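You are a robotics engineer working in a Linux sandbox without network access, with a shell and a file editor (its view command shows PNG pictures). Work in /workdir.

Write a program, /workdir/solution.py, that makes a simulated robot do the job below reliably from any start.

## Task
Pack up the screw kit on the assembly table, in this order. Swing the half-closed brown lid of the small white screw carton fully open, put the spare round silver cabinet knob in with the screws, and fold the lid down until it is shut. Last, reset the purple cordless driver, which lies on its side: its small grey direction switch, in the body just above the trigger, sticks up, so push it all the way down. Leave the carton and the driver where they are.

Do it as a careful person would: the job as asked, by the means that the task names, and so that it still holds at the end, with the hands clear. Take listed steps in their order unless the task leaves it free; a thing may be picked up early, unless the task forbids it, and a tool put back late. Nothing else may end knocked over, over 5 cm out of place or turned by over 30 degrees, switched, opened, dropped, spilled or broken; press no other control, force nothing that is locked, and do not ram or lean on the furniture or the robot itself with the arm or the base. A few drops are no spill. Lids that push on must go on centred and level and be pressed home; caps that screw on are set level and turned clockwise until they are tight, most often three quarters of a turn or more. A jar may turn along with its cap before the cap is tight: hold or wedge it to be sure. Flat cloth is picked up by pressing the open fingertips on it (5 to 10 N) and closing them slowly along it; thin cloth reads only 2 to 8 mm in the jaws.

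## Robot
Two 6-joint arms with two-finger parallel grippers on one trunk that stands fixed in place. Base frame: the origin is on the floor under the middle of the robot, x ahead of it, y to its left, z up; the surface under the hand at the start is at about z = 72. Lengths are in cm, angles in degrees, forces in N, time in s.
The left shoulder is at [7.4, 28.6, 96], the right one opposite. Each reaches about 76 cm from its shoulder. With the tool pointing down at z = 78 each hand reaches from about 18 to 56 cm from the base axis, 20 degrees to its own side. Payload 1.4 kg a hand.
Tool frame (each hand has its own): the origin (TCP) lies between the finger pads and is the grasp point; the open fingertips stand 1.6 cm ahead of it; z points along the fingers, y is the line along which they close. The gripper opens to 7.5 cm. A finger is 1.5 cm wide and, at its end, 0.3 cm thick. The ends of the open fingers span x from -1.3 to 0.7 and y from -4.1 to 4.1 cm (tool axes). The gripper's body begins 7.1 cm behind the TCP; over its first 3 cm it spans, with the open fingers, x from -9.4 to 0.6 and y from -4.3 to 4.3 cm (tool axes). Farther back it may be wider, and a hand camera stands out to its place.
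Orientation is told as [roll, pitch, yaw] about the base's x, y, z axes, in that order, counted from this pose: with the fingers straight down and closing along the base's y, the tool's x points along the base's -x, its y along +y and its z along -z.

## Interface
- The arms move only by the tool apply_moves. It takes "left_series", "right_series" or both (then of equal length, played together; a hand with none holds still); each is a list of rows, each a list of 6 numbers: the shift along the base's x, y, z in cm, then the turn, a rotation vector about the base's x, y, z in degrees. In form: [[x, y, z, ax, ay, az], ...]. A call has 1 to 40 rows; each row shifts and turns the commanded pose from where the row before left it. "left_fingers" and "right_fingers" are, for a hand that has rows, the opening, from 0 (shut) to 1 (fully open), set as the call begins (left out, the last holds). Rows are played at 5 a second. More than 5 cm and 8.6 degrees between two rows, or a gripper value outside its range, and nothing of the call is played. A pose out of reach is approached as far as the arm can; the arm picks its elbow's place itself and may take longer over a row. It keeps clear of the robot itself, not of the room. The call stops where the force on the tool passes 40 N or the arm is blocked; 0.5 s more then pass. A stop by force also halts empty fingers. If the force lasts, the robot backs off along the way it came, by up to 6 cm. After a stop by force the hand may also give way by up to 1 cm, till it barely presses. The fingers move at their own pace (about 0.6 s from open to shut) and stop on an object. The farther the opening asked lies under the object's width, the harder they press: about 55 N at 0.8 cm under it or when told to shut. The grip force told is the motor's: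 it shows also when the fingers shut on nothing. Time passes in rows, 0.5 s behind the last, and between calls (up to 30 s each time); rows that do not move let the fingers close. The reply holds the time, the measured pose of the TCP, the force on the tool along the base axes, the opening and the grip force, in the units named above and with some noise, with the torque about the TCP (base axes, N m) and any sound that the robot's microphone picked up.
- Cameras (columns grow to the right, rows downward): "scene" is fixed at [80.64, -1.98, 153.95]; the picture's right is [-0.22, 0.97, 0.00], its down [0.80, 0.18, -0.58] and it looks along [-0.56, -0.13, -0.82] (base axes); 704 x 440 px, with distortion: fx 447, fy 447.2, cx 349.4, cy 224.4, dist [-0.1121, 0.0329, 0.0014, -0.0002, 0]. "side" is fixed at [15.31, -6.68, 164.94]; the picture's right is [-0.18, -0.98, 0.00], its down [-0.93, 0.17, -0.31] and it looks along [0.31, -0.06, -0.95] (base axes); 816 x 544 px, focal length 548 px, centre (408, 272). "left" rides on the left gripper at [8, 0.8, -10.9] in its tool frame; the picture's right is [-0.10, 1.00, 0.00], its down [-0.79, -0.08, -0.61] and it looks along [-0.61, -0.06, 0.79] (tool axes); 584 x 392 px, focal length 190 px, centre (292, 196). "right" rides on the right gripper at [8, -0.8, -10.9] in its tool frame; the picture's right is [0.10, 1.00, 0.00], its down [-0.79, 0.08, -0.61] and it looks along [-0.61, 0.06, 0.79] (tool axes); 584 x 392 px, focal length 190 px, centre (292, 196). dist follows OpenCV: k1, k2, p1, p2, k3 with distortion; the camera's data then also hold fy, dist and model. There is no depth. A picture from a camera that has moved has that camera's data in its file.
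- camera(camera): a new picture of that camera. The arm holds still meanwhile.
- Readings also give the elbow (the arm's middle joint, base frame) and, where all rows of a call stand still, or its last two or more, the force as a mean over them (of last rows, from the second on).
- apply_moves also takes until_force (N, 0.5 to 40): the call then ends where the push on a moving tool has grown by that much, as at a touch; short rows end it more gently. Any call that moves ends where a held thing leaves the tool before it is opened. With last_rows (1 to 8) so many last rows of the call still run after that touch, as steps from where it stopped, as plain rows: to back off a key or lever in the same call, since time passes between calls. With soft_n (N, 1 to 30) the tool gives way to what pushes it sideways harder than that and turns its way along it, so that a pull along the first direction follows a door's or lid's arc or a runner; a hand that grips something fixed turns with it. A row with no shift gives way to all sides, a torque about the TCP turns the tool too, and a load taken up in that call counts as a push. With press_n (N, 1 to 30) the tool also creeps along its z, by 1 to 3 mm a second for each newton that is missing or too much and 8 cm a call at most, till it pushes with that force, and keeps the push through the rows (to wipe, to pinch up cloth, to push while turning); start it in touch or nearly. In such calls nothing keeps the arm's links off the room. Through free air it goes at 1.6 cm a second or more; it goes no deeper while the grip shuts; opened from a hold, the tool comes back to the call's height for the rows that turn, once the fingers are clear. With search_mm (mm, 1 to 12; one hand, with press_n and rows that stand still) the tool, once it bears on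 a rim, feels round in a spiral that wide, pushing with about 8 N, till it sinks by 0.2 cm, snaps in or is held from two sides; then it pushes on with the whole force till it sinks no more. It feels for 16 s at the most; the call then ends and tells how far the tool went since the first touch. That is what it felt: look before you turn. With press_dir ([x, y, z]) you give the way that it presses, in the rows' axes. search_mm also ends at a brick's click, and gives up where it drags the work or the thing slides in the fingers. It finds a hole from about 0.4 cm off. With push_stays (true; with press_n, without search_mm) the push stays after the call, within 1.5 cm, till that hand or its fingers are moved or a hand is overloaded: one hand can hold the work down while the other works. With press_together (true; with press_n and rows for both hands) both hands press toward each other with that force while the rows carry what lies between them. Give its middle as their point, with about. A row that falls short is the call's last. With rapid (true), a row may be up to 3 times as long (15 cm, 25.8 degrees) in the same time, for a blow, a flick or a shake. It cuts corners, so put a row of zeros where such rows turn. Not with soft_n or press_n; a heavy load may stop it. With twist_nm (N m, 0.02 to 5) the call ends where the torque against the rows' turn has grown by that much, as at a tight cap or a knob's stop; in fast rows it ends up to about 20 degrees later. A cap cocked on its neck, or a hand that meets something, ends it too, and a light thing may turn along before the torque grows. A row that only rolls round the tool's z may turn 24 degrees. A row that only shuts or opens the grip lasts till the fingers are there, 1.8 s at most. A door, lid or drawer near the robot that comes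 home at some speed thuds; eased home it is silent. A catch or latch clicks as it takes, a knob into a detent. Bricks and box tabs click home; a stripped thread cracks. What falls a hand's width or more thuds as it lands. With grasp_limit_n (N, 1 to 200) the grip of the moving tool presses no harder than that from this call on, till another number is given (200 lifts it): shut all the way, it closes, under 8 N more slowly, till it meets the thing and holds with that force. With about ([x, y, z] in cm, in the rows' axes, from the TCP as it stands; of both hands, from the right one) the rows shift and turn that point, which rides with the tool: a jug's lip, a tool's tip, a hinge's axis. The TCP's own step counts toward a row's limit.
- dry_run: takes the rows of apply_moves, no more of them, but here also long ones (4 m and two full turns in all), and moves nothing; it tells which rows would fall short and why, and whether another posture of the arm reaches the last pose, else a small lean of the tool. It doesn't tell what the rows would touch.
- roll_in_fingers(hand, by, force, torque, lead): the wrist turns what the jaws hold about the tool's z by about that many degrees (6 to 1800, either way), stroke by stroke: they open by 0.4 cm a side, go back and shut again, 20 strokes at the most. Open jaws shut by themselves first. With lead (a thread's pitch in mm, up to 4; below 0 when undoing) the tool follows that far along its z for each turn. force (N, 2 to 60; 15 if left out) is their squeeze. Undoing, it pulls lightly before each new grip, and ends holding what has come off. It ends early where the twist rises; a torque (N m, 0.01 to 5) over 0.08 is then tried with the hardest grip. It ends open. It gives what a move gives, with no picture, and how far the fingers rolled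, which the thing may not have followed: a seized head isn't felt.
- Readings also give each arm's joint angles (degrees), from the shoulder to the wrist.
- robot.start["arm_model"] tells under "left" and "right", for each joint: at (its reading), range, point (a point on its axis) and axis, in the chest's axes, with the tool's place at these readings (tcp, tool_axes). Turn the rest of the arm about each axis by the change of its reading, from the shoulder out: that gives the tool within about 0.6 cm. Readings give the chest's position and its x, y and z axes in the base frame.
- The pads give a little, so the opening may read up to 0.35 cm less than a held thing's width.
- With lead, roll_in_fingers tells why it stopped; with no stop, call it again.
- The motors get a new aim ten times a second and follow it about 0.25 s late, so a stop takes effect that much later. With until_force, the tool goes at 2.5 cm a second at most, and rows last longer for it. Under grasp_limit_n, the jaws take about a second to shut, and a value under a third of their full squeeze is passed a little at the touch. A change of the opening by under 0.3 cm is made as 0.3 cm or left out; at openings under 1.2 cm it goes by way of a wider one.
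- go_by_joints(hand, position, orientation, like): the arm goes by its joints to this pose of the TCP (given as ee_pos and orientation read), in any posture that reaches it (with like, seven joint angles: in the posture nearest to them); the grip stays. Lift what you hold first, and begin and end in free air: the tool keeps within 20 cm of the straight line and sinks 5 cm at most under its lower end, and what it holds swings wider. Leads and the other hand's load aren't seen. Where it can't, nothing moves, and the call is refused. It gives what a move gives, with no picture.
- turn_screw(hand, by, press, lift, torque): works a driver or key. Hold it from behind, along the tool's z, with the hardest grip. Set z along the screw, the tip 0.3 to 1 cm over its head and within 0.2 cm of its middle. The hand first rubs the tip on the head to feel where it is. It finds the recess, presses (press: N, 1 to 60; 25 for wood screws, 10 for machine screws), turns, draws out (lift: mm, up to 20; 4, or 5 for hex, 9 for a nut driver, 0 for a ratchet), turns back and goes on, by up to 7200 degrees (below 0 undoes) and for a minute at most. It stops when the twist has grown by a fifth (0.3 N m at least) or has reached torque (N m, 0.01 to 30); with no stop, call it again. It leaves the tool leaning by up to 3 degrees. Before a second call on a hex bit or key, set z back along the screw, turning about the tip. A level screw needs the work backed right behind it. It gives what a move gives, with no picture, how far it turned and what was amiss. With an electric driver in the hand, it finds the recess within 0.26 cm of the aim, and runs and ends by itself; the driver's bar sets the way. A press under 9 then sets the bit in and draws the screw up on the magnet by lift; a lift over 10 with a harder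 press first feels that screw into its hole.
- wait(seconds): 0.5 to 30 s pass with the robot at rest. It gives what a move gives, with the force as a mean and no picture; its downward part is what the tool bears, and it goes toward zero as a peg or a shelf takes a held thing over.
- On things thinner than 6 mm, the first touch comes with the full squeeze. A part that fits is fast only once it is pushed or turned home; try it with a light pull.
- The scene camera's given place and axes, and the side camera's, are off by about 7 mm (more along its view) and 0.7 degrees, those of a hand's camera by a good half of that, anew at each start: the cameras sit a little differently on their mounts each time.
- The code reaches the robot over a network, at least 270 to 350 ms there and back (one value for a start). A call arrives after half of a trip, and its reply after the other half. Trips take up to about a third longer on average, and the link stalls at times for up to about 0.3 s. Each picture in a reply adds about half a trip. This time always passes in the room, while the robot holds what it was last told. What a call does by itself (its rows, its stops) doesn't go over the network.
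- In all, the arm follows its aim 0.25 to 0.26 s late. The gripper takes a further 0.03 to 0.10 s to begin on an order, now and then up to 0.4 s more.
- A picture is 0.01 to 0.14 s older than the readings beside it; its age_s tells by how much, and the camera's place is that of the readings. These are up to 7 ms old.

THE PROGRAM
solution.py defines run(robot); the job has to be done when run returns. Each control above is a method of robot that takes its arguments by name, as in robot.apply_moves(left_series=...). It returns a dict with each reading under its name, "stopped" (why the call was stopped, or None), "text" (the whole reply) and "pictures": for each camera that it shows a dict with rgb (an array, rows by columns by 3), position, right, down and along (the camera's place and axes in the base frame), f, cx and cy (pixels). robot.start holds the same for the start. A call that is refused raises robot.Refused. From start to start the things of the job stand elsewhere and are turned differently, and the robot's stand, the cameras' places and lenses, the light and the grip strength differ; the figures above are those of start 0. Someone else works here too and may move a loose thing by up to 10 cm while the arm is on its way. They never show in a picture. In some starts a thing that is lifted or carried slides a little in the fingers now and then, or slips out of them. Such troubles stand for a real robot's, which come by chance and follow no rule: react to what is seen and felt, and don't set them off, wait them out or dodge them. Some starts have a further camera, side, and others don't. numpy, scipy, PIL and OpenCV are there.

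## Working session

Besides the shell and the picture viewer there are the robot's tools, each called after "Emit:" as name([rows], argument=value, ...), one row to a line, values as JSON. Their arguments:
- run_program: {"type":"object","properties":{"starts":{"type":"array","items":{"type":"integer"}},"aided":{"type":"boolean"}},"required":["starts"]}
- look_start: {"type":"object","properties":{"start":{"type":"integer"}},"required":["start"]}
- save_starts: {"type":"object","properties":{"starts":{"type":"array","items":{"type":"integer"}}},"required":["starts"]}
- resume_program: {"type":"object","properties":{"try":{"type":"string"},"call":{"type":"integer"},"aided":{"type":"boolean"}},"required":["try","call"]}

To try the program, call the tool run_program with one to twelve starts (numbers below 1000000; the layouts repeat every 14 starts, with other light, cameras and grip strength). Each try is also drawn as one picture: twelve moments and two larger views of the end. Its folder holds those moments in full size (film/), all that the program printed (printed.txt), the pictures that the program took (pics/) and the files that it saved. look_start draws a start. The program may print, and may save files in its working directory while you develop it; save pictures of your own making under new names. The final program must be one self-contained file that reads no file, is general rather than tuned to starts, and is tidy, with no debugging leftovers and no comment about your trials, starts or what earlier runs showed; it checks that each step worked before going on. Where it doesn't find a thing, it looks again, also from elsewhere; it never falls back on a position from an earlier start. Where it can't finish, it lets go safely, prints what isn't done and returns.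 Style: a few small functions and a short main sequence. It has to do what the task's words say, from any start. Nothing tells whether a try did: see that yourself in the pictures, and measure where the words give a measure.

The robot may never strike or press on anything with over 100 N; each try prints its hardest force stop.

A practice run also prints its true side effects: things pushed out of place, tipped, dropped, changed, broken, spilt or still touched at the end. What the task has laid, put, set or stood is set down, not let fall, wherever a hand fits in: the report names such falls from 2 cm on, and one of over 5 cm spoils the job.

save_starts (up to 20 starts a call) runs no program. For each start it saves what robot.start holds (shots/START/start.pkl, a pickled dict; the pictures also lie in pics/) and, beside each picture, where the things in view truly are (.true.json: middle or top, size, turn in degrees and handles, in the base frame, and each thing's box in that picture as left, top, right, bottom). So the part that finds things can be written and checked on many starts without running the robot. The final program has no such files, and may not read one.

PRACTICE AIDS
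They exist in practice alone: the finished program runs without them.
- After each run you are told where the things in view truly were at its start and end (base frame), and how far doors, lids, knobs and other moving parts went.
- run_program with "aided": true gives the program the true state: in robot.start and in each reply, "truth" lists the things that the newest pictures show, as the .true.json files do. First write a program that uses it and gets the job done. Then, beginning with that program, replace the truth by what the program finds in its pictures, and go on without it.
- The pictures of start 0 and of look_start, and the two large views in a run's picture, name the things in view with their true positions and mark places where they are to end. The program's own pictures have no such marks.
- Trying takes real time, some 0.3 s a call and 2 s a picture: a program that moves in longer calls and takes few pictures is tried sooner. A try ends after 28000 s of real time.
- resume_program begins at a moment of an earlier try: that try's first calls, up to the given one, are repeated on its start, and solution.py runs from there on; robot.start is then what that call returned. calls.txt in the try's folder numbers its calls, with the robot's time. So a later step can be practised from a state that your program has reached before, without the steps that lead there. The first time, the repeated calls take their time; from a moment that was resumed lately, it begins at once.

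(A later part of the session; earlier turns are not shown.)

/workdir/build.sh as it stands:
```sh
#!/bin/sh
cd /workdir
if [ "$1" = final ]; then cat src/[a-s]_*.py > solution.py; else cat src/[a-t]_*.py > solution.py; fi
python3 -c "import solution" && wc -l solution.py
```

```bash
cd /workdir; ./build.sh final; sed -n 1,480p solution.py
```

```text
1389 solution.py
"""Pack up the screw kit: open the carton, put the knob in, shut the lid, reset the driver's switch.

Lengths are in cm and angles in degrees. Things are modelled as convex parts, which serve both to
find them in the pictures and to keep the hands clear of them.
"""
import copy
from collections import namedtuple
from itertools import product

import cv2
import numpy as np
from scipy import ndimage
from scipy.optimize import least_squares
from scipy.spatial import ConvexHull
from scipy.spatial.transform import Rotation

TABLE = 72.0
X, Y, Z = np.eye(3)
DOWN = np.diag([-1.0, 1.0, -1.0])


class Trouble(Exception):
    """A step cannot go on as planned."""


def turn(vector):
    """Rotation matrices of rotation vectors."""
    vector = np.asarray(vector, float)
    matrices = Rotation.from_rotvec(vector.reshape(-1, 3), degrees=True).as_matrix()
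    return matrices.reshape(vector.shape + (3,))


def about(axis, angle):
    return turn(np.asarray(angle, float)[..., None] * axis)


def polar(angle):
    """The sine and the cosine of an angle."""
    return np.sin(np.radians(angle)), np.cos(np.radians(angle))


def norm(vectors):
    return np.linalg.norm(vectors, axis=-1)


def grid(*axes):
    return np.array(list(product(*axes)), float)


# ---------------------------------------------------------------- shapes

class Part:
    """A convex solid of one colour."""

    def __init__(self, name, colour, corners):
        self.name, self.colour, self.corners = name, colour, np.asarray(corners, float)
        self.planes = np.unique(ConvexHull(self.corners).equations.round(4), axis=0)

    def placed(self, rotation, shift):
        part = copy.copy(self)
        normals = self.planes[:, :3] @ rotation.T
        part.corners = self.corners @ rotation.T + shift
        part.planes = np.c_[normals, self.planes[:, 3] - normals @ shift]
        return part

    def distance(self, points):
        return (points @ self.planes[:, :3].T + self.planes[:, 3]).max(-1)

    def entry(self, eye, rays):
        """At what multiple of each ray from the eye the solid begins; infinity for a miss."""
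        slope = rays @ self.planes[:, :3].T + 1e-12
        crossing = -(self.planes[:, :3] @ eye + self.planes[:, 3]) / slope
        enter = np.where(slope < 0, crossing, 0).max(-1)
        leave = np.where(slope > 0, crossing, np.inf).min(-1)
        return np.where(enter < leave, enter, np.inf)


def lathe(axis, centre, *profile):
    """Corners of a round solid from its (place along the axis, radius) pairs."""
    ring = about(axis, np.arange(0, 360, 18)) @ np.roll(axis, 1)
    return np.concatenate([centre + at * axis + radius * ring for at, radius in profile])


def block(xs, ys, zs, bevel):
    """Corners of a box with bevelled edges."""
    x, y, z = np.add([xs, ys, zs], [bevel, -bevel])
    return np.r_[grid(xs, y, z), grid(x, ys, z), grid(x, y, zs)]


def section(y, left, right, half, bevel=0.27):
    """Corners of a bevelled cross-section at some y."""
    return np.r_[grid((left, right), [y], (bevel - half, half - bevel)),
                 grid((left + bevel, right - bevel), [y], (-half, half))]


def moved(parts, rotation, shift):
    return [part.placed(rotation, np.asarray(shift, float)) for part in parts]


HINGE = np.array([-4.98, 0.0, 7.66])
LID_OPEN = 170.0
FLAP_RADIUS = 10.1
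BOX = [Part("wall", "white", grid((4.82, 5), (-6, 6), (0, 7.5))),
       Part("wall", "white", grid((-5, -4.82), (-6, 6), (0, 7.5))),
       Part("wall", "white", grid((-5, 5), (5.82, 6), (0, 7.5))),
       Part("wall", "white", grid((-5, 5), (-6, -5.82), (0, 7.5))),
       Part("floor", "not table", grid((-4.82, 4.82), (-5.82, 5.82), (0, 0.1)))]
LID = [Part("lid", "brown", grid((0, 10.04), (-6, 6), (-0.02, 0.02))),
       Part("flap", "white", grid((10.01, 10.13), (-5.5, 5.5), (-1.96, 0)))]
KNOB = [Part("head", "steel", lathe(Z, 0, (0, 1.0), (0.15, 1.48), (0.35, 1.6), (0.85, 1.4), (1.5, 0.57))),
        Part("stem", "steel", lathe(Z, 0, (1.5, 0.57), (2.6, 0.57))),
        Part("flange", "steel", lathe(Z, 0, (2.6, 0.9), (2.7, 0.9)))]
# The driver's origin is the switch's middle; its x runs along the bit and its y toward the motor.
DRIVER = [Part("motor", "purple", lathe(X, 3.39 * Y, (-4.41, 2.26), (-3.05, 2.88), (6.44, 2.88), (7.65, 2.33))),
          Part("cap", "white", lathe(X, 3.39 * Y, (-5.56, 2.24), (-4.41, 2.24))),
          Part("collar", "purple", lathe(X, 3.39 * Y, (8.02, 2.4), (9.92, 1.95))),
          Part("chuck", "dark", lathe(X, 3.39 * Y, (9.92, 1.19), (12.9, 0.8))),
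          Part("neck", "white", np.r_[section(1.6, -2.64, 1.61, 1.55), section(-2.52, -1.94, 1.68, 1.45)]),
          Part("handle", "white", np.r_[section(-2.52, -1.94, 1.68, 1.45), section(-9.4, -2.86, 0.86, 1.4)]),
          Part("trigger", "steel", block((1.44, 3.57), (-2.69, -0.31), (-0.82, 0.82), 0.2)),
          Part("foot", "purple", block((-3.94, 6.05), (-11.24, -9.4), (-3, 3), 0.4)),
          Part("rail", "purple", grid((-3.66, 5.59), (-12.02, -11.24), (-3, 3))),
          Part("battery", "white", block((-4.32, 6.68), (-16.47, -12.02), (-3.6, 3.6), 0.5))]
SWITCH_FLUSH = np.array([0, 0.07, 4.72])
SWITCH_TRAVEL = 0.8
FURNITURE = [Part("table", None, grid((0, 150), (-150, 150), (0, TABLE))),
             Part("chest", None, grid((-10, 16), (-45, 45), (0, 88)))]


def stand(parts, pose):
    """The parts of a thing at pose = (x, y, z, yaw, state); z is the table's height under it."""
    return moved(parts, about(Z, pose[3]), pose[:3])


def on_thing(pose, points):
    """Base coordinates of points given in a thing's own frame."""
    return np.asarray(points, float) @ about(Z, pose[3]).T + pose[:3]


def carton_parts(pose):
    """The carton's x runs from the hinge to the front, and its state is the lid's angle."""
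    return stand(BOX + moved(LID, about(Y, -pose[4]), HINGE), pose)


def knob_parts(pose):
    """The knob's state is how far its stem leans from upright toward its x."""
    parts = moved(moved(KNOB, np.eye(3), -Z), about(Y, pose[4]), 0 * Z)
    return stand(moved(parts, np.eye(3), -Z * min(part.corners[:, 2].min() for part in parts)), pose)


def driver_parts(pose):
    """The driver's state is how far its switch sticks up."""
    switch = Part("switch", "steel", lathe(Z, 0, (1.5, 0.44), (1.62 + pose[4], 0.44)))
    return stand(moved(DRIVER + [switch], about(X, -2.4), 3.1 * Z), pose)


def on_arc(carton, radius, angle, along=0.0):
    """Points at some distance and angle from the carton's hinge."""
    sin, cos = polar(angle)
    return on_thing(carton, HINGE + np.stack(np.broadcast_arrays(radius * cos, along, radius * sin), -1))


def except_for(parts, *names):
    return [part for part in parts if part.name not in names]


def middle_of(parts):
    corners = np.concatenate([part.corners for part in parts])
    return (corners.min(0) + corners.max(0)) / 2


def hidden(point, eyes, parts):
    """From which of the eyes the parts hide a point."""
    return np.min([part.entry(point, eyes - point) for part in parts], axis=0) < 1


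# ---------------------------------------------------------------- arms

SHOULDER_OUT, SHOULDER_UP, UPPER_ARM, FOREARM, WRIST_LINK = 2.0, 96.0, 26.39, 25.23, 7.41
WRIST_TO_TIP = np.array([4.42, 0.0, 18.22])
TCP_TO_TIP = 1.6
OPENING = 7.5
INWARD = 0.3
# Azimuth, shoulder, elbow bend, wrist pitch, wrist yaw and roll. A straight elbow misreads forces.
JOINT_LOW = np.array([-110, -60, 18, -74, -80, -118])
JOINT_HIGH = np.array([110, 118, 150, 101.7, 80, 118])

# Balls (x, y, z, radius) that fill the hand, from the tip of the shut fingers, in tool axes.
FINGER = np.array([(0.4, 0.1, -0.2, 0.2), (-0.5, 0.1, -0.2, 0.2), (0.3, 0.25, -1.5, 0.35),
                   (-1.6, 0.25, -1.5, 0.35), (0.2, 0.45, -3, 0.5), (-1.4, 0.45, -3, 0.5),
                   (-3, 0.45, -3, 0.5), (0, 0.9, -4.8, 0.8), (-2.2, 0.9, -4.8, 0.8),
                   (-4.4, 0.9, -4.8, 0.8), (-0.3, 1.5, -6.5, 1.1), (-3.3, 1.5, -6.5, 1.1),
                   (-6, 1.5, -6.5, 1.1), (-8.8, 1.3, -7.4, 1.1), (-0.3, 2.3, -8.2, 1.1),
                   (-4.5, 2.3, -8.2, 1.1), (-8.8, 2.3, -8.2, 1.1)])
BODY = np.r_[grid((-8.2, -4.5, -0.8), (-3.6, 0, 3.6), [-10.2], [1.6]),
             grid((1, 3, 5), [0], [-13.8], [1]),
             [(8.6, 0, -13.7, 2.5), (-4.5, 0, -14.5, 3.3), (-4.5, 0, -20, 5), (-4.5, 0, -26, 5)]]
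CAMERA = np.array([8.0, 0.0, -12.5])
LOAD = np.array([(0, 0, 0.2, 2.0)])


def balls(gap, behind=0.0):
    """The hand with its fingers at some gap, from some way behind the tip on."""
    finger = FINGER + [0, gap / 2, 0, 0]
    hand = np.r_[finger, finger * [1, -1, 1, 1], BODY]
    return hand[-hand[:, 2] >= behind]


def clearance(tips, axes, hand, parts):
    """The least room between the parts and the hand's balls, for each pose."""
    points = tips[..., None, :] + hand[:, :3] @ np.swapaxes(axes, -1, -2)
    return np.min([(part.distance(points) - hand[:, 3]).min(-1) for part in parts], axis=0)


def lowest_corner(axes):
    """From the tip of the shut fingers to where they first meet something level."""
    corners = grid((-0.55, 0.55), (-0.15, 0.15), [0]) @ np.swapaxes(axes, -1, -2)
    weights = np.exp(-corners[..., 2:] / 0.15)
    return (corners * weights).sum(-2) / weights.sum(-2)


def angle_between(first, second):
    return np.degrees(np.arccos(np.clip(((first * second).sum((-1, -2)) - 1) / 2, -1, 1)))


def slant(directions):
    """The angle between directions and straight down."""
    return np.degrees(np.arctan2(norm(directions[..., :2]), -directions[..., 2]))


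def wrist_axes(azimuth, tilt, yaw, roll):
    """Tool axes for a tool that leans outward by tilt, sideways by yaw, and is then rolled."""
    return about(Z, azimuth) @ about(Y, -tilt) @ about(X, yaw) @ about(Z, roll) @ DOWN


def steps(poses, shift, swing):
    """Cut the straight ways between (tip, axes) poses into short steps."""
    result = []
    for (tip0, axes0), (tip1, axes1) in zip(poses, poses[1:]):
        spin = Rotation.from_matrix(axes1 @ axes0.T).as_rotvec(degrees=True)
        count = int(max(norm(tip1 - tip0) / shift, norm(spin) / swing) + 0.999) or 1
        result += [(tip0 + (tip1 - tip0) * part, turn(spin * part) @ axes0)
                   for part in np.arange(1, count + 1) / count]
    return result


class Arm:
    """One arm. Its poses are (tip, axes): the point between the fingertips, and the tool's axes."""

    def __init__(self, robot, name):
        self.robot, self.name, self.reading = robot, name, robot.start
        first_joint = robot.start["arm_model"][name]["point"][0]
        self.base = np.add(first_joint, robot.start["chest position"]) * [1, 1, 0]
        self.side = np.sign(self.base[1])
        self.held = None  # The middle of what the fingers hold, in tool axes from the tip.
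        self.taken_at = None  # The pose in which they took it.

    @property
    def loaded(self):
        return self.held is not None

    def read(self, what):
        return np.array(self.reading[f"{self.name}_{what}"], float)

    @property
    def pose(self):
        axes = Rotation.from_euler("xyz", self.read("orientation"), degrees=True).as_matrix() @ DOWN
        return self.read("ee_pos") + TCP_TO_TIP * axes[:, 2], axes

    @property
    def eye(self):
        tip, axes = self.pose
        return tip + axes @ CAMERA

    @property
    def gap(self):
        return float(self.read("finger_gap"))

    def azimuth(self, point):
        return np.degrees(np.arctan2(point[..., 1] - self.base[1], point[..., 0] - self.base[0]))

    def joints(self, tips, axes):
        """Inverse kinematics; the elbow's bend comes out negative where a pose is too far."""
        wrist = tips - axes @ WRIST_TO_TIP
        azimuth = self.azimuth(wrist)
        local = about(Z, -azimuth) @ axes @ DOWN
        tilt = np.degrees(np.arctan2(-local[..., 0, 2], local[..., 2, 2]))
        yaw = np.degrees(np.arcsin(np.clip(-local[..., 1, 2], -1, 1)))
        roll = np.degrees(np.arctan2(local[..., 1, 0], local[..., 1, 1]))
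        sin, cos = polar(tilt)
        out = norm((wrist - self.base)[..., :2]) - SHOULDER_OUT - WRIST_LINK * sin
        up = wrist[..., 2] - SHOULDER_UP + WRIST_LINK * cos
        cosine = (out ** 2 + up ** 2 - UPPER_ARM ** 2 - FOREARM ** 2) / (2 * UPPER_ARM * FOREARM)
        bend = np.degrees(np.arccos(np.clip(cosine, -1, 1))) - 100 * np.maximum(cosine - 1, 0)
        sin, cos = polar(bend)
        shoulder = np.degrees(np.arctan2(out, up) - np.arctan2(FOREARM * sin, UPPER_ARM + FOREARM * cos))
        return np.stack([azimuth, shoulder, bend, 180 - tilt - shoulder - bend, yaw, roll], -1)

    def forward(self, joints):
        azimuth, shoulder, bend, pitch, yaw, roll = np.moveaxis(joints, -1, 0)
        sin, cos = polar(np.stack([shoulder, shoulder + bend, shoulder + bend + pitch], -1))
        links = [UPPER_ARM, FOREARM, WRIST_LINK]
        out, up = SHOULDER_OUT + sin @ links, SHOULDER_UP + cos @ links
        wrist = self.base + out[..., None] * (about(Z, azimuth) @ X) + up[..., None] * Z
        axes = wrist_axes(azimuth, 180 - shoulder - bend - pitch, yaw, roll)
        return wrist + axes @ WRIST_TO_TIP, axes

    def slack(self, tips, axes):
        """How many degrees the joints keep from their ends at these poses."""
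        joints = self.joints(tips, axes)
        return np.minimum(joints - JOINT_LOW, JOINT_HIGH - joints).min(-1)

    def attitudes(self, point, step=10):
        """A spread of tool axes with which this arm might work at a point."""
        tilt, yaw, roll = grid(np.arange(-30, 71, step / 2), range(-60, 61, step), range(-120, 121, step)).T
        return wrist_axes(np.full_like(tilt, self.azimuth(point)), tilt, yaw, roll)

    def play(self, poses, gap=None, rest=0, **options):
        """Play a row for each pose, and some rows at rest. Tells whether nothing stopped the hand.

        The rows count from where the hand is read to be, which makes up for the arm's sag.
        """
        rows = []
        for (tip0, axes0), (tip1, axes1) in zip([self.pose] + poses, poses):
            shift = tip1 - tip0 - TCP_TO_TIP * (axes1 - axes0)[:, 2]
            rows.append([*shift, *Rotation.from_matrix(axes1 @ axes0.T).as_rotvec(degrees=True)])
        rows = np.array(rows + [[0] * 6] * rest, float).tolist()
        if gap is not None:
            options[f"{self.name}_fingers"] = float(np.clip(gap / OPENING, 0, 1))
        for first in range(0, len(rows), 40):
            self.reading = self.robot.apply_moves(**{f"{self.name}_series": rows[first:first + 40]}, **options)
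            if self.reading["stopped"]:
                return False
        return True

    def move(self, poses, step=1.5, **options):
        """Go straight from pose to pose."""
        return self.play(steps([self.pose] + list(poses), step, min(4 * step, 7)), **options)

    def settle(self, goal, tolerance=0.2, tries=4, leeway=0.8):
        """Close in on a pose; it is a trouble to stay short of the tolerance by more than the leeway."""
        for _ in range(tries):
            if norm(goal[0] - self.pose[0]) > tolerance and not self.move([goal], 1, rest=1):
                raise Trouble(f"the {self.name} hand was stopped")
        if norm(goal[0] - self.pose[0]) > tolerance + leeway:
            raise Trouble(f"the {self.name} hand does not get to its place")

    def withdraw(self, *shifts):
        """Draw back by some shifts in turn, however hard the hand was pressing."""
        for shift in shifts:
            tip, axes = self.pose
            self.settle((tip + shift, axes), 1.0)

    def bear_down(self, goal, force):
        """Sink toward a pose in short steps that keep over it, and press there with some force."""
        tip, axes = goal
        for height in (3.5, 2.6, 2.0, 1.5, 1.1, 0.8):
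            self.move([(tip + height * Z, axes)], 0.4, rest=1)
        # The soft joints turn a push straight down into one that also slides outward.
        inward = about(Z, self.azimuth(tip)) @ X * -INWARD
        self.play([], rest=20, press_n=force, press_dir=(inward - Z).tolist())

    def grip(self, gap, force=40):
        self.play([], gap=gap, rest=5, grasp_limit_n=force)

    def route(self, goal, hand, parts):
        """Poses that lead to the goal by the joints, lifted over the parts as far as needed."""
        first, last = self.joints(*self.pose), self.joints(*goal)
        part = np.linspace(0, 1, 81)[:, None]
        raised = np.minimum(1, 5 * np.minimum(part, 1 - part))
        best = (-np.inf, None)
        for lift, fold, wait in product((0, 6, 12, 20, 30, 45), (0, 25, -12), (0, 0.15)):
            across = np.clip((part - wait) / (1 - 2 * wait), 0, 1)
            joints = first + (last - first) * across + raised * [0, -lift - fold / 2, fold, 0, 0, 0]
            tips, axes = self.forward(np.clip(joints, JOINT_LOW + 3 * raised, JOINT_HIGH - 3 * raised))
            room = clearance(tips, axes, hand, parts)
            wanted = np.min([room[end] + 0.3 * norm(tips - tips[end]) for end in (0, -1)], axis=0)
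            score = min((room - np.minimum(wanted, 3)).min(), -0.2) - (lift + abs(fold) / 2 + 10 * wait) / 100
            if score > best[0]:
                best = score, list(zip(tips, axes))
        return best[1]

    def travel(self, goal, parts, gap=None):
        """Go through the air to the goal."""
        hand = np.r_[balls(max(self.gap, gap or 0)), LOAD[:self.loaded]]
        poses, kept = self.route(goal, hand, parts), [self.pose]
        for pose, after in zip(poses[1:], poses[2:]):
            swing = np.abs(self.joints(*after) - self.joints(*kept[-1])).max()
            if swing > 7 or len(steps([kept[-1], after], 3, 7)) > 1:
                kept.append(pose)
        if not self.play(steps(kept + [goal], 3, 7), gap, rest=2) or norm(self.pose[0] - goal[0]) > 4:
            raise Trouble(f"the {self.name} hand was held up on its way")

    def park(self, parts):
        goal = self.forward(np.array([self.side * 80, -10, 95, 80, 0, 0.0]))
        if norm(self.pose[0] - goal[0]) > 4:
            self.travel(goal, parts, None if self.loaded else OPENING)


# ---------------------------------------------------------------- pictures

# Bounds on lightness, warmth and purpleness: logarithms, counted from the table's own colour.
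COLOURS = {"table": [(-1.3, 0.7), (-0.1, 0.1), (-0.06, 0.07)],
           "brown": [(-1.2, 0.5), (0.1, 0.4), (-0.07, 0.07)],
           "white": [(-1.2, 9), (-9, -0.1), (-0.04, 0.13)],
           "steel": [(-1.4, 9), (-9, -0.08), (-0.04, 0.13)],
           "purple": [(-9, 9), (-0.7, -0.05), (0.15, 0.6)],
           "dark": [(-9, -0.4), (-9, 9), (-9, 9)]}
SOFTNESS = np.array([0.2, 0.06, 0.03])
GREEN_OVER_BLUE = np.array([0, 0.5, -1])
BURNT_OUT = 246
WORK_AREA = grid(range(35, 76, 2), range(-30, 31, 2), [TABLE])


def sample(image, pixels):
    """An image's values at pixels given in an array of shape (rows, columns, 2)."""
    return cv2.remap(image, pixels.astype(np.float32), None, cv2.INTER_LINEAR)


class View:
    """One picture with its camera. Errors of the camera's pose are turns about the pivot."""

    def __init__(self, picture):
        self.eye = np.array(picture["position"], float)
        axes = np.transpose([picture["right"], picture["down"], picture["along"]])
        self.axes = Rotation.from_matrix(axes).as_matrix()
        self.focal = np.array([picture["f"], picture.get("fy", picture["f"])], float)
        self.centre = np.array([picture["cx"], picture["cy"]]) - 0.5
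        self.distortion = picture.get("dist", np.zeros(5))
        self.pivot, self.wobble = self.eye, 0.7
        self.rgb = picture["rgb"]
        red, green, blue = np.log(self.rgb.astype(np.float32) + 8).transpose(2, 0, 1)
        self.shades = np.dstack([(red + green + blue) / 3, red - blue, (red + blue) / 2 - green])
        self.free = np.ones(self.rgb.shape[:2], np.float32)

    def project(self, points):
        local = (points - self.eye) @ self.axes
        x, y = np.moveaxis(local[..., :2] / np.maximum(local[..., 2:], 0.1), -1, 0)
        k1, k2, p1, p2, k3 = self.distortion
        square = np.minimum(x * x + y * y, 2)
        gain = 1 + square * (k1 + square * (k2 + square * k3)) + 2 * (p1 * y + p2 * x)
        return np.stack([x * gain + p2 * square, y * gain + p1 * square], -1) * self.focal + self.centre

    def turned(self, spin):
        view, rotation = copy.copy(self), turn(spin)
        view.axes, view.eye = rotation @ self.axes, self.pivot + rotation @ (self.eye - self.pivot)
        return view

    def shows(self, pixels):
        return sample(self.free, pixels[None])[0] > 0.99

    def blank(self, corners, margin):
        """Leave out what a convex solid and a margin round it cover."""
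        rim = (corners[:, None] + np.reshape(margin, (-1, 1, 1)) * np.r_[np.eye(3), -np.eye(3)]).reshape(-1, 3)
        if ((rim - self.eye) @ self.axes[:, 2]).min() > 1:
            cv2.fillConvexPoly(self.free, cv2.convexHull(self.project(rim).astype(np.int32)), 0)

    def without(self, parts):
        view = copy.copy(self)
        view.free = self.free.copy()
        for part in parts:
            view.blank(part.corners, 0.5)
        view.colours = {name: colour * view.free for name, colour in self.colours.items()}
        return view

    def mean(self, colour, points):
        """How surely those of some points that the view shows have a colour."""
        pixels = self.project(points)[None]
        return sample(self.colours[colour], pixels).sum() / max(sample(self.free, pixels).sum(), 0.35 * len(points))

    def on_work_area(self, image):
        pixels = self.project(WORK_AREA)
        return sample(image, pixels[None])[0][self.shows(pixels)]

    def table_colour(self):
        """The commonest warm colour of the work area, measured wherever it shows without being burnt out."""
        spots = self.on_work_area(self.shades)
        lightness = np.median(spots[:, 0])
        hues = spots[spots[:, 0] > lightness - 0.3] @ GREEN_OVER_BLUE
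        hue = np.median(hues[hues > np.percentile(hues, 70) - 0.07])
```

```bash
cd /workdir; sed -n 480,975p solution.py
```

```text
        hue = np.median(hues[hues > np.percentile(hues, 70) - 0.07])
        alike = (np.abs(self.shades @ GREEN_OVER_BLUE - hue) < 0.03) & (self.shades[..., 0] > lightness - 0.6)
        red = self.rgb[..., 0]
        return np.median(self.shades[alike & (red <= max(BURNT_OUT, np.percentile(red[alike], 3)))], axis=0)

    def restored(self, shades):
        """Where red is burnt out, green tells the hue; where green is too, what is not white is table."""
        no_red, no_green, no_blue = np.moveaxis(self.rgb > BURNT_OUT, -1, 0)
        green = shades @ GREEN_OVER_BLUE
        green[no_green & ~no_blue & (green > -0.15)] = 0
        shades[no_red, 1:] = green[no_red, None] * [1.75, -0.125]
        return shades

    def sort_colours(self, table):
        """For each colour, a map from -1 (surely not) to 1 (surely), with 0 where the view is blocked."""
        shades = cv2.GaussianBlur(self.restored(self.shades - table), (0, 0), 0.8)
        spots = self.on_work_area(shades)
        bare = spots[(np.abs(spots[:, 1:]) < 0.08).all(1), 0]
        shades[..., 0] -= np.percentile(bare, 60) if len(bare) > 20 else 0
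        self.colours = {}
        for name, bounds in COLOURS.items():
            low, high = np.transpose(bounds)
            margin = (np.minimum(shades - low, high - shades) / SOFTNESS).min(-1)
            self.colours[name] = (np.clip(margin, -1, 1) * self.free).astype(np.float32)
        self.colours.update({f"not {name}": -self.colours[name] for name in ("table", "brown")})
        # Steel that mirrors the table looks like shaded table, so shade does not speak against steel.
        self.colours["steel"] = np.maximum(self.colours["steel"], np.minimum(self.colours["dark"], 0))


def patches(view, parts, cells=26):
    """Points that cover the parts as the view sees them, and a rim round them, with their colours."""
    corners = np.concatenate([part.corners for part in parts])
    middle = middle_of(parts)
    across = np.linalg.svd([middle - view.eye])[2][1:]
    reach = 1.15 * np.abs((corners - middle) @ across.T).max() + 0.5
    rays = middle - view.eye + grid(*[np.linspace(-reach, reach, cells)] * 2) @ across
    depths = np.array([part.entry(view.eye, rays) for part in parts])
    hit = np.isfinite(depths.min(0))
    points = view.eye + rays * np.where(hit, depths.min(0), 1)[:, None]
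    colours = np.array([part.colour for part in parts])[depths.argmin(0)]
    kept, by_lid = (ndimage.binary_dilation(mask.reshape(cells, cells), iterations=2).ravel()
                    for mask in (hit, hit & (colours == "brown")))
    # The lid may reach out beyond the table.
    return points[kept], np.select([hit, by_lid], [colours, "not brown"], "table")[kept]


def colour_scores(view, parts, shifts):
    """How well the picture's colours agree with the parts, from -1 to 1, for each shift of them."""
    points, colours = patches(view, parts)
    pixels = view.project(points + shifts[:, None])
    return sum(sample(view.colours[name], pixels[:, colours == name]).sum(1) for name in set(colours)) / len(points)


def best_match(view, shape, poses, reach, count=7, lifts=(0,)):
    """The best by colour of some poses, each shifted about on the table, as (score, pose)."""
    shifts = grid(*[np.linspace(-reach, reach, count)] * 2, lifts)
    scores = np.array([colour_scores(view, shape(pose), shifts) for pose in poses]) - 0.06 * np.abs(shifts[:, 2])
    which, shift = np.unravel_index(scores.argmax(), scores.shape)
    return scores.max(), poses[which] + np.r_[shifts[shift], 0, 0]


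def blobs(view, colour, height, size, count):
    """The clearest spots of one colour and about one size at some height."""
    places = grid(np.arange(20, 90, 0.5), np.arange(-50, 50, 0.5), [height]).reshape(140, 200, 3)
    plan = np.maximum(sample(view.colours[colour], view.project(places)), 0)
    response = ndimage.gaussian_filter(plan, size / 2) - 0.8 * ndimage.gaussian_filter(plan, size * 1.2)
    peaks = (response == ndimage.maximum_filter(response, int(2 * size))) & (response > 0.1)
    return places[peaks][np.argsort(-response[peaks])[:count]]


def outline(view, parts, spacing=4):
    """Points on the parts' visible outlines, each as two corners and a share of the way between."""
    corners = np.concatenate([part.corners for part in parts])
    pixels, offset, found = view.project(corners), 0, []
    for part in parts:
        own = np.float32(pixels[offset:offset + len(part.corners)])
        ring = offset + cv2.convexHull(own, returnPoints=False)[:, 0]
        offset += len(part.corners)
        lengths = np.r_[0, np.cumsum(norm(pixels[np.roll(ring, -1)] - pixels[ring]))]
        marks = np.arange(spacing / 2, min(lengths[-1], 2000), spacing)
        places = np.interp(marks, lengths, np.arange(len(lengths)))
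        found += [(ring[int(at)], ring[(int(at) + 1) % len(ring)], at % 1) for at in places]
    first, second, share = np.reshape(found, (-1, 3)).T
    first, second = first.astype(int), second.astype(int)
    rays = corners[first] + share[:, None] * (corners[second] - corners[first]) - view.eye
    blocked = np.min([part.entry(view.eye, rays) for part in parts], axis=0) < 1 - 0.4 / norm(rays)
    seen = ~blocked & view.shows(view.project(rays + view.eye))
    return first[seen], second[seen], share[seen, None]


def edge_offsets(view, pixels, normals, reach):
    """For each pixel, how far along its normal the likeliest edge lies, and how clear it is."""
    along = np.arange(-reach - 1, reach + 1.1, 0.25)
    line = pixels[:, None] + along[:, None] * normals[:, None]
    beside = (normals[:, ::-1] * [1, -1])[:, None]
    profile = sum(sample(view.shades, line + step * beside) for step in (-1.5, 0, 1.5)) / 3
    slope = 4 * norm(ndimage.gaussian_filter1d(profile, 3, axis=1, order=1) * [1, 1.5, 2])
    peaks = (slope == ndimage.maximum_filter1d(slope, 3, axis=1)) & (np.abs(along) <= reach)
    strength = np.clip((slope - 0.01) / 0.05, 0, 1) * peaks
    best = (strength * np.exp(-0.7 * (along / reach) ** 2)).argmax(1)
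    return along[best], strength[np.arange(len(best)), best]


def fit_edges(view, shape, pose, spread, reaches=(7, 5, 4, 3, 2, 2)):
    """Fit a thing's outlines to the picture's edges, letting the camera turn a little as well.

    Returns the pose, the turned view and the share of the outlines that found an edge.
    """
    spread = np.r_[spread, [view.wobble] * 3]
    change = np.eye(8)[2] * (pose[2] - TABLE) / spread
    pose = np.r_[pose[:2], TABLE, pose[3:]]
    for reach in reaches:
        first, second, share = outline(view.turned(change[5:] * spread[5:]), shape(pose + (change * spread)[:5]))
        if len(share) < 8:
            return pose, view, 0.0

        def pixels(change, ahead=0.0):
            corners = np.concatenate([part.corners for part in shape(pose + (change * spread)[:5])])
            points = corners[first] + (share + ahead) * (corners[second] - corners[first])
            return view.turned(change[5:] * spread[5:]).project(points)

        here = pixels(change)
        normals = (pixels(change, 0.01) - here)[:, ::-1] * [1, -1]
        normals /= norm(normals)[:, None] + 1e-12
        offsets, strength = edge_offsets(view, here, normals, reach)
        slopes = np.array([((pixels(change + 0.01 * unit) - here) * normals).sum(1) * 100 for unit in np.eye(8)]).T
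        step = np.zeros(8)
        for _ in range(5):
            weights = strength / (1 + (3 * (offsets - slopes @ step) / reach) ** 2) / 1.5 ** 2
            step = np.linalg.solve(slopes.T * weights @ slopes + np.eye(8), slopes.T * weights @ offsets - change)
        change += step
    support = np.mean(np.minimum(2 * strength, 1) * (np.abs(offsets - slopes @ step) < 1))
    return pose + (change * spread)[:5], view.turned(change[5:] * spread[5:]), support


class HandCamera:
    """The camera on a hand, with what has been learnt of how it really sits and points."""

    def __init__(self, arm):
        self.arm, self.brightest, self.shift = arm, 0, np.zeros(3)
        self.twist, self.learnt = np.eye(3), False

    def calibrate(self, view, tip, axes):
        """Find the open fingertips, dark against the brightest that has been seen behind them."""
        self.brightest = np.maximum(self.brightest, view.shades[..., 0])
        apexes = tip + grid([0.7], (-3.9, 3.9), [0]) @ axes.T
        seen = []
        for column, row in view.project(apexes).astype(int):
            window = self.brightest[row - 20:row + 25, column - 20:column + 21]
            finger, ground = np.percentile(window, [3, 70])
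            spots = ndimage.label(window < np.log((np.exp(finger) + np.exp(ground)) / 2))[0]
            rows, columns = np.nonzero(spots == np.argmax(np.bincount(spots[-1], weights=spots[-1] > 0)))
            if ground - finger < 0.7 or rows.min() == 0:
                return
            seen.append([column - 20 + columns[rows <= rows.min() + 1].mean(), row - 20 + rows.min() - 0.5])
        fit = least_squares(lambda shift: np.r_[(view.project(apexes - axes @ shift) - seen).ravel(), shift / 0.4],
                            np.zeros(3))
        if fit.cost < 15:
            self.shift = fit.x

    def correct(self, view):
        """Set a fresh view's camera right, and blank out the fingers in it."""
        (tip, axes), gap = self.arm.pose, self.arm.gap
        if gap > OPENING - 0.2:
            self.calibrate(view, tip, axes)
        view.eye = view.eye + axes @ self.shift
        for finger in np.split(balls(gap)[:2 * len(FINGER)], 2):
            view.blank(tip + finger[:, :3] @ axes.T, finger[:, 3] + 0.35)
        view.free[int(view.project(tip + axes @ [0.7, 0, -5.5])[1]):] = 0
        if self.arm.loaded:
            view.blank(tip + lathe(Z, 0, (0, 2)) @ view.axes.T, 0.5)
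        view.pivot, view.wobble = tip, 2.0 if self.learnt else 3.0
        return view.turned(Rotation.from_matrix(self.twist).as_rotvec(degrees=True))

    def learn(self, view, fitted):
        self.twist, self.learnt = fitted.axes @ view.axes.T @ self.twist, True


# ---------------------------------------------------------------- things

Sighting = namedtuple("Sighting", "pose view colour edges")


class Thing:
    """A thing on the table, with its pose as last seen.

    It is searched for by its mark, a part of a telling colour and size, in all of its stances.
    """

    name = mark = size = stances = None
    state_spread, reaches = 0.001, (7, 5, 4, 3, 2, 2)
    least_shown, least_colour, least_edges = 0.3, 0.4, 0.55

    def __init__(self):
        self.pose, self.seen_by_hand = None, False

    @property
    def parts(self):
        return [] if self.pose is None else self.shape(self.pose)

    def variants(self, pose):
        return [pose]

    def telling(self, eyes):
        """The merit of each place of a camera for making out the thing's state."""
        return 0.0

    def guesses(self, view):
        """Poses that put the mark on a spot of its colour, the likeliest first."""
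        poses = np.c_[np.tile([0, 0, TABLE], (len(self.stances), 1)), self.stances]
        marks = [next(part for part in self.shape(pose) if part.name == self.mark) for pose in poses]
        middles = np.array([part.corners.mean(0) for part in marks])
        found = []
        for spot in blobs(view, marks[0].colour, middles[0, 2], self.size, 6):
            on_ray = spot + (view.eye - spot) * (middles - spot)[:, 2:] / (view.eye - spot)[2]
            placed = poses + np.pad(on_ray - middles, [(0, 0), (0, 2)])
            found.append(best_match(view, self.shape, placed, 0.35 * self.size))
        return [pose for _, pose in sorted(found, key=lambda match: -match[0])[:3]]

    def refine(self, view, pose, reach):
        """Shift and turn a pose until its colours agree best with the picture."""
        pose = np.r_[pose[:3], best_match(view, self.shape, self.variants(pose), reach, 11)[1][3:]]
        pose = best_match(view, self.shape, [pose], reach, 21, (-1.2, -0.6, 0, 0.6, 1.2))[1]
        for scale in (1, 0.4):
            pose = best_match(view, self.shape, self.variants(pose), 0.1 * self.size * scale, 3)[1]
            turned = pose + scale * grid([0], [0], [0], (0, -5, 5, -10, 10), [0])
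            pose = best_match(view, self.shape, turned, 0.15 * self.size * scale)[1]
        return pose

    def fit(self, view, pose):
        """Fit a pose to the edges; None if the picture does not bear it out."""
        pose, view, edges = fit_edges(view, self.shape, pose, [2, 2, 0.6, 5, self.state_spread], self.reaches)
        parts = self.shape(pose)
        shown = view.shows(view.project(patches(view, parts)[0])).mean()
        colour = colour_scores(view, parts, np.zeros((1, 3)))[0] / max(shown, 0.4)
        if shown < self.least_shown or colour < self.least_colour or edges < self.least_edges:
            return None
        return Sighting(pose, view, colour, edges)

    def sight(self, view):
        """Find the thing where it was last seen, or else anywhere in the view."""
        def best(poses):
            sightings = [self.fit(view, pose) for pose in poses]
            return max(filter(None, sightings), default=None,
                       key=lambda one: one.colour + one.edges + 0.08 * (one is sightings[0]))

        sighting = self.pose is not None and best([self.pose, self.refine(view, self.pose, 3.0)])
        sighting = sighting or best(self.refine(view, pose, 0.3 * self.size) for pose in self.guesses(view))
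        if sighting:
            self.pose = sighting.pose
        return sighting


class Carton(Thing):
    """The lid stays as it is left, so its angle is read from a picture only while lid_known is off."""

    name, mark, size, lid_known = "carton", "lid", 9, False
    shape = staticmethod(carton_parts)

    @property
    def state_spread(self):
        return 0.001 if self.lid_known else 5

    @property
    def stances(self):
        return grid(range(0, 360, 15), [45 if self.pose is None else self.pose[4]])

    def variants(self, pose):
        return [pose] if self.lid_known else [np.r_[pose[:4], angle] for angle in range(0, 171, 5)]

    def telling(self, eyes):
        edge, further = on_arc(self.pose, FLAP_RADIUS, self.pose[4] + np.array([0, 1]))
        return 8 * norm(np.cross(edge - eyes, further - edge)) / norm(edge - eyes) / norm(further - edge)

    def contents(self, view):
        """The radius of the widest grey patch that the view shows on the brown floor."""
        floor = grid(np.linspace(-4.6, 4.6, 47), np.linspace(-5.6, 5.6, 57), [0.3])
        places = on_thing(self.pose, floor).reshape(47, 57, 3)
        pixels = view.project(places)
        walls = except_for(self.parts, "floor")
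        covered = np.min([part.entry(view.eye, places - view.eye) for part in walls], axis=0) < 1
        shown = ~ndimage.binary_dilation(covered, iterations=2) & (sample(view.free, pixels) > 0.99)
        warmth = sample(cv2.GaussianBlur(view.shades[..., 1], (0, 0), 0.8), pixels)
        if shown.mean() < 0.3:
            return 0.0
        grey = shown & (warmth < np.percentile(warmth[shown], 85) - 0.3)
        return 0.2 * ndimage.distance_transform_edt(np.pad(grey, 1)).max()


class Knob(Thing):
    name, mark, size, reaches = "knob", "head", 3, (4, 3, 2, 2)
    least_shown, least_colour, least_edges = 0.55, 0.45, 0.25
    shape = staticmethod(knob_parts)
    stances = np.r_[[(0, 0), (0, 180)], grid(range(0, 360, 30), [107])]

    def variants(self, pose):
        return [np.r_[pose[:3], stance] for stance in self.stances]

    def fit(self, view, pose):
        """Any grey spot is much like a knob: it has to lie near the last place, with table round it."""
        if self.pose is not None and norm(pose[:2] - self.pose[:2]) > 16:
            return None
        sighting = super().fit(view, pose)
        bare = sighting and sighting.view.mean("table", lathe(Z, sighting.pose[:3], (1, 3), (1, 4), (1, 5)))
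        return sighting if sighting and bare + sighting.colour + sighting.edges > 1.85 else None


class Driver(Thing):
    name, mark, size = "driver", "motor", 7
    shape = staticmethod(driver_parts)
    stances = grid(range(0, 360, 15), [SWITCH_TRAVEL])

    def switch_height(self, view):
        """How far the switch sticks up, told by how much of its dark side shows under its grey top."""
        foot, heights, scores = on_thing(self.pose, SWITCH_FLUSH), np.arange(0, 0.75, 0.1), []
        across = np.linalg.svd([foot - view.eye])[2][1:]
        for height in heights:
            plane = foot + height / 2 * Z + grid(*[np.linspace(-1, 1, 51)] * 2).reshape(51, 51, 2) @ across
            pegs = [Part("switch", None, lathe(Z, foot, (low, 0.44), (height + 0.01, 0.44))) for low in (0, height)]
            side, top = (np.isfinite(peg.entry(view.eye, plane - view.eye)) for peg in pegs)
            model = cv2.GaussianBlur(np.float32(0.8 * top - side), (0, 0), 1.8)[8:-8, 8:-8]
            picture = sample(view.shades[..., 0], view.project(plane))
            scores.append(cv2.matchTemplate(picture, model, cv2.TM_CCOEFF_NORMED).max())
        return heights[np.argmax(scores)]


# ---------------------------------------------------------------- the bench

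# One pose of a way of working, for many ways at once, with the balls that have to clear the parts.
Stage = namedtuple("Stage", "tip axes hand parts")
HEADROOM = [Part("headroom", None, grid((20, 150), (-150, 150), (0, TABLE + 18)))]
CLUTTER = [Part("clutter", None, grid((20, 150), (-150, 150), (0, TABLE + 4.5)))]
SURVEY_POINTS = grid((50, 62, 40), (-12, 12), [TABLE + 2])


def shortfall(value, wanted, least):
    """A penalty that grows as a margin falls short, and rules out what has less than the least."""
    return np.where(value < least, np.inf, 4 * np.maximum(1 - value / wanted, 0) ** 2)


def plan(arms, course):
    """The best way through a course as (score, arm, poses), or None.

    course(arm) gives the merits of many ways and their stages.
    """
    best = None
    for arm in arms:
        merit, stages = course(arm)
        axes = np.array([stage.axes for stage in stages])
        tips = np.array([np.broadcast_to(stage.tip, (len(merit), 3)) for stage in stages])
        scores = merit - shortfall(arm.slack(tips, axes).min(0), 8, 1.5)
        for batch in np.array_split(np.argsort(-scores), len(scores) // 100 + 1):
            if scores[batch].max(initial=-np.inf) <= (best[0] if best else -np.inf):
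                break
            room = np.min([clearance(tips[at, batch], axes[at, batch], stage.hand, stage.parts)
                           for at, stage in enumerate(stages)], axis=0)
            totals = scores[batch] - shortfall(room, 1.5, 0.1)
            if totals.max() > (best[0] if best else -np.inf):
                way = batch[totals.argmax()]
                best = totals.max(), arm, list(zip(tips[:, way], axes[:, way]))
    return best


def viewing(point, distance, parts, like=None, telling=lambda eyes: 0.0):
    """The course of a single pose from which the hand's camera sees a point well."""
    def course(arm):
        axes = arm.attitudes(point)
        tips = point - distance * axes[:, :, 2]
        eyes = tips + axes @ CAMERA
        merit = telling(eyes) - ((slant(point - eyes) - 33) / 12) ** 2 - slant(axes[:, :, 2]) / 30
        merit -= angle_between(axes, arm.pose[1] if like is None else like) / 40
        return merit, [Stage(tips, axes, balls(OPENING) + [0, 0, 0, 1.5], parts)]
    return course


class Bench:
    """The robot and what it knows of the table."""

    def __init__(self, robot):
        self.robot = robot
        self.arms = [Arm(robot, "left"), Arm(robot, "right")]
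        self.hand_cameras = {arm.name: HandCamera(arm) for arm in self.arms}
        self.carton, self.knob, self.driver = self.things = Carton(), Knob(), Driver()
        self.spent_eyes = []  # Places of a hand's camera from which a further look is not wanted.
        self.table_colours = {name: self.prepare(name, picture).table_colour()
                              for name, picture in robot.start["pictures"].items()}

    def parts(self, *without):
        return FURNITURE + [part for thing in self.things if thing not in without for part in thing.parts]

    def obstacles(self, arm):
        return self.parts(self.knob) if arm.loaded else self.parts()

    def parts_with_lid(self, angle, *without):
        return self.parts(self.carton, *without) + carton_parts(np.r_[self.carton.pose[:4], angle])

    def prepare(self, name, picture):
        view = View(picture)
        return self.hand_cameras[name].correct(view) if name in self.hand_cameras else view

    def view(self, name):
        view = self.prepare(name, self.robot.camera(camera=name)["pictures"][name])
        view.sort_colours(self.table_colours[name])
        return view

    def look(self, name, thing, view=None):
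        """Look for a thing through a camera. Big things also show how a hand is really turned."""
        view = view or self.view(name)
        if thing is self.knob:
            return thing.sight(view.without(self.carton.parts + self.driver.parts))
        sighting = thing.sight(view)
        if sighting:
            thing.seen_by_hand = name in self.hand_cameras
            if thing.seen_by_hand:
                self.hand_cameras[name].learn(view, sighting.view)
        return sighting

    def plan(self, course, what, arm=None):
        way = plan([arm] if arm else self.arms, course)
        if way is None:
            raise Trouble(f"no hand can {what}")
        return way[1:]

    def park(self, *arms):
        for arm in arms or self.arms:
            arm.park(self.parts())

    def go(self, arm, pose, gap=None):
        self.park(*[other for other in self.arms if other is not arm])
        arm.travel(pose, self.obstacles(arm), gap)

    def viewpoints(self):
        """The names of the cameras, each when it has a view of the table: the fixed ones first."""
        self.park()
        yield from (name for name in self.table_colours if name not in self.hand_cameras)
        for far_side, point in product((False, True), SURVEY_POINTS):
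            arm = self.arms[int((point[1] < 0) != far_side)]
            way = None if arm.loaded else plan([arm], viewing(point, 24, self.parts() + HEADROOM))
            if way:
                self.go(arm, way[2][0], OPENING)
                yield arm.name

    def search(self, *things):
        """Search the table for things, from one place after another. Returns those not found."""
        missing = list(things)
        for name in self.viewpoints():
            view = self.view(name)
            for thing in (self.carton, self.driver, self.knob):
                sighting = (thing in missing or self.knob in missing) and self.look(name, thing, view)
                if sighting and name in self.hand_cameras:
                    view = sighting.view
                if sighting and thing in missing:
                    missing.remove(thing)
            if not missing:
                break
        return missing

    def find(self, *things):
        for thing in self.search(*things):
            raise Trouble(f"the {thing.name} is nowhere to be seen")

    def inspect(self, arm, thing, like=None, telling=lambda eyes: 0.0):
        """See a thing from close by, from new places until it is as expected; like is the hand's best attitude."""
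        def merit(eyes):
            return telling(eyes) - sum(3 * np.exp(-(norm(eyes - eye) / 8) ** 2) for eye in self.spent_eyes)

        for distance in (15, 20, 17, 15):
            course = viewing(middle_of(thing.parts), distance, self.obstacles(arm), like, merit)
            self.go(arm, self.plan(course, f"see the {thing.name}", arm)[1][0], None if arm.loaded else OPENING)
            before, sighting = thing.pose, self.look(arm.name, thing)
            if sighting and norm(thing.pose[:2] - before[:2]) < 5 and abs(thing.pose[4] - before[4]) < 20:
                return sighting
            self.spent_eyes.append(arm.eye)
            if not sighting:
                self.find(thing)
        raise Trouble(f"the {thing.name} cannot be made out from close by")

    def lid_angle(self, arm, expected):
        """See how far the lid is open, from where its angle shows best."""
        self.carton.pose[4], self.carton.lid_known = expected, False
        self.inspect(arm, self.carton, telling=self.carton.telling)
        self.carton.pose[4], self.carton.lid_known = np.clip(self.carton.pose[4], 0, LID_OPEN), True
        return self.carton.pose[4]

    def look_anew(self):
        """Take nothing for granted about the carton and the driver."""
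        self.carton.lid_known = False
        self.find(self.carton, self.driver)
        arm = min(self.arms, key=lambda arm: norm(arm.base - self.carton.pose[:3]))
        self.lid_angle(arm, self.carton.pose[4])
        self.spent_eyes.append(arm.eye)


# ---------------------------------------------------------------- the lid

LID_BEHIND = 152  # Beyond this angle no finger gets behind the lid.
```

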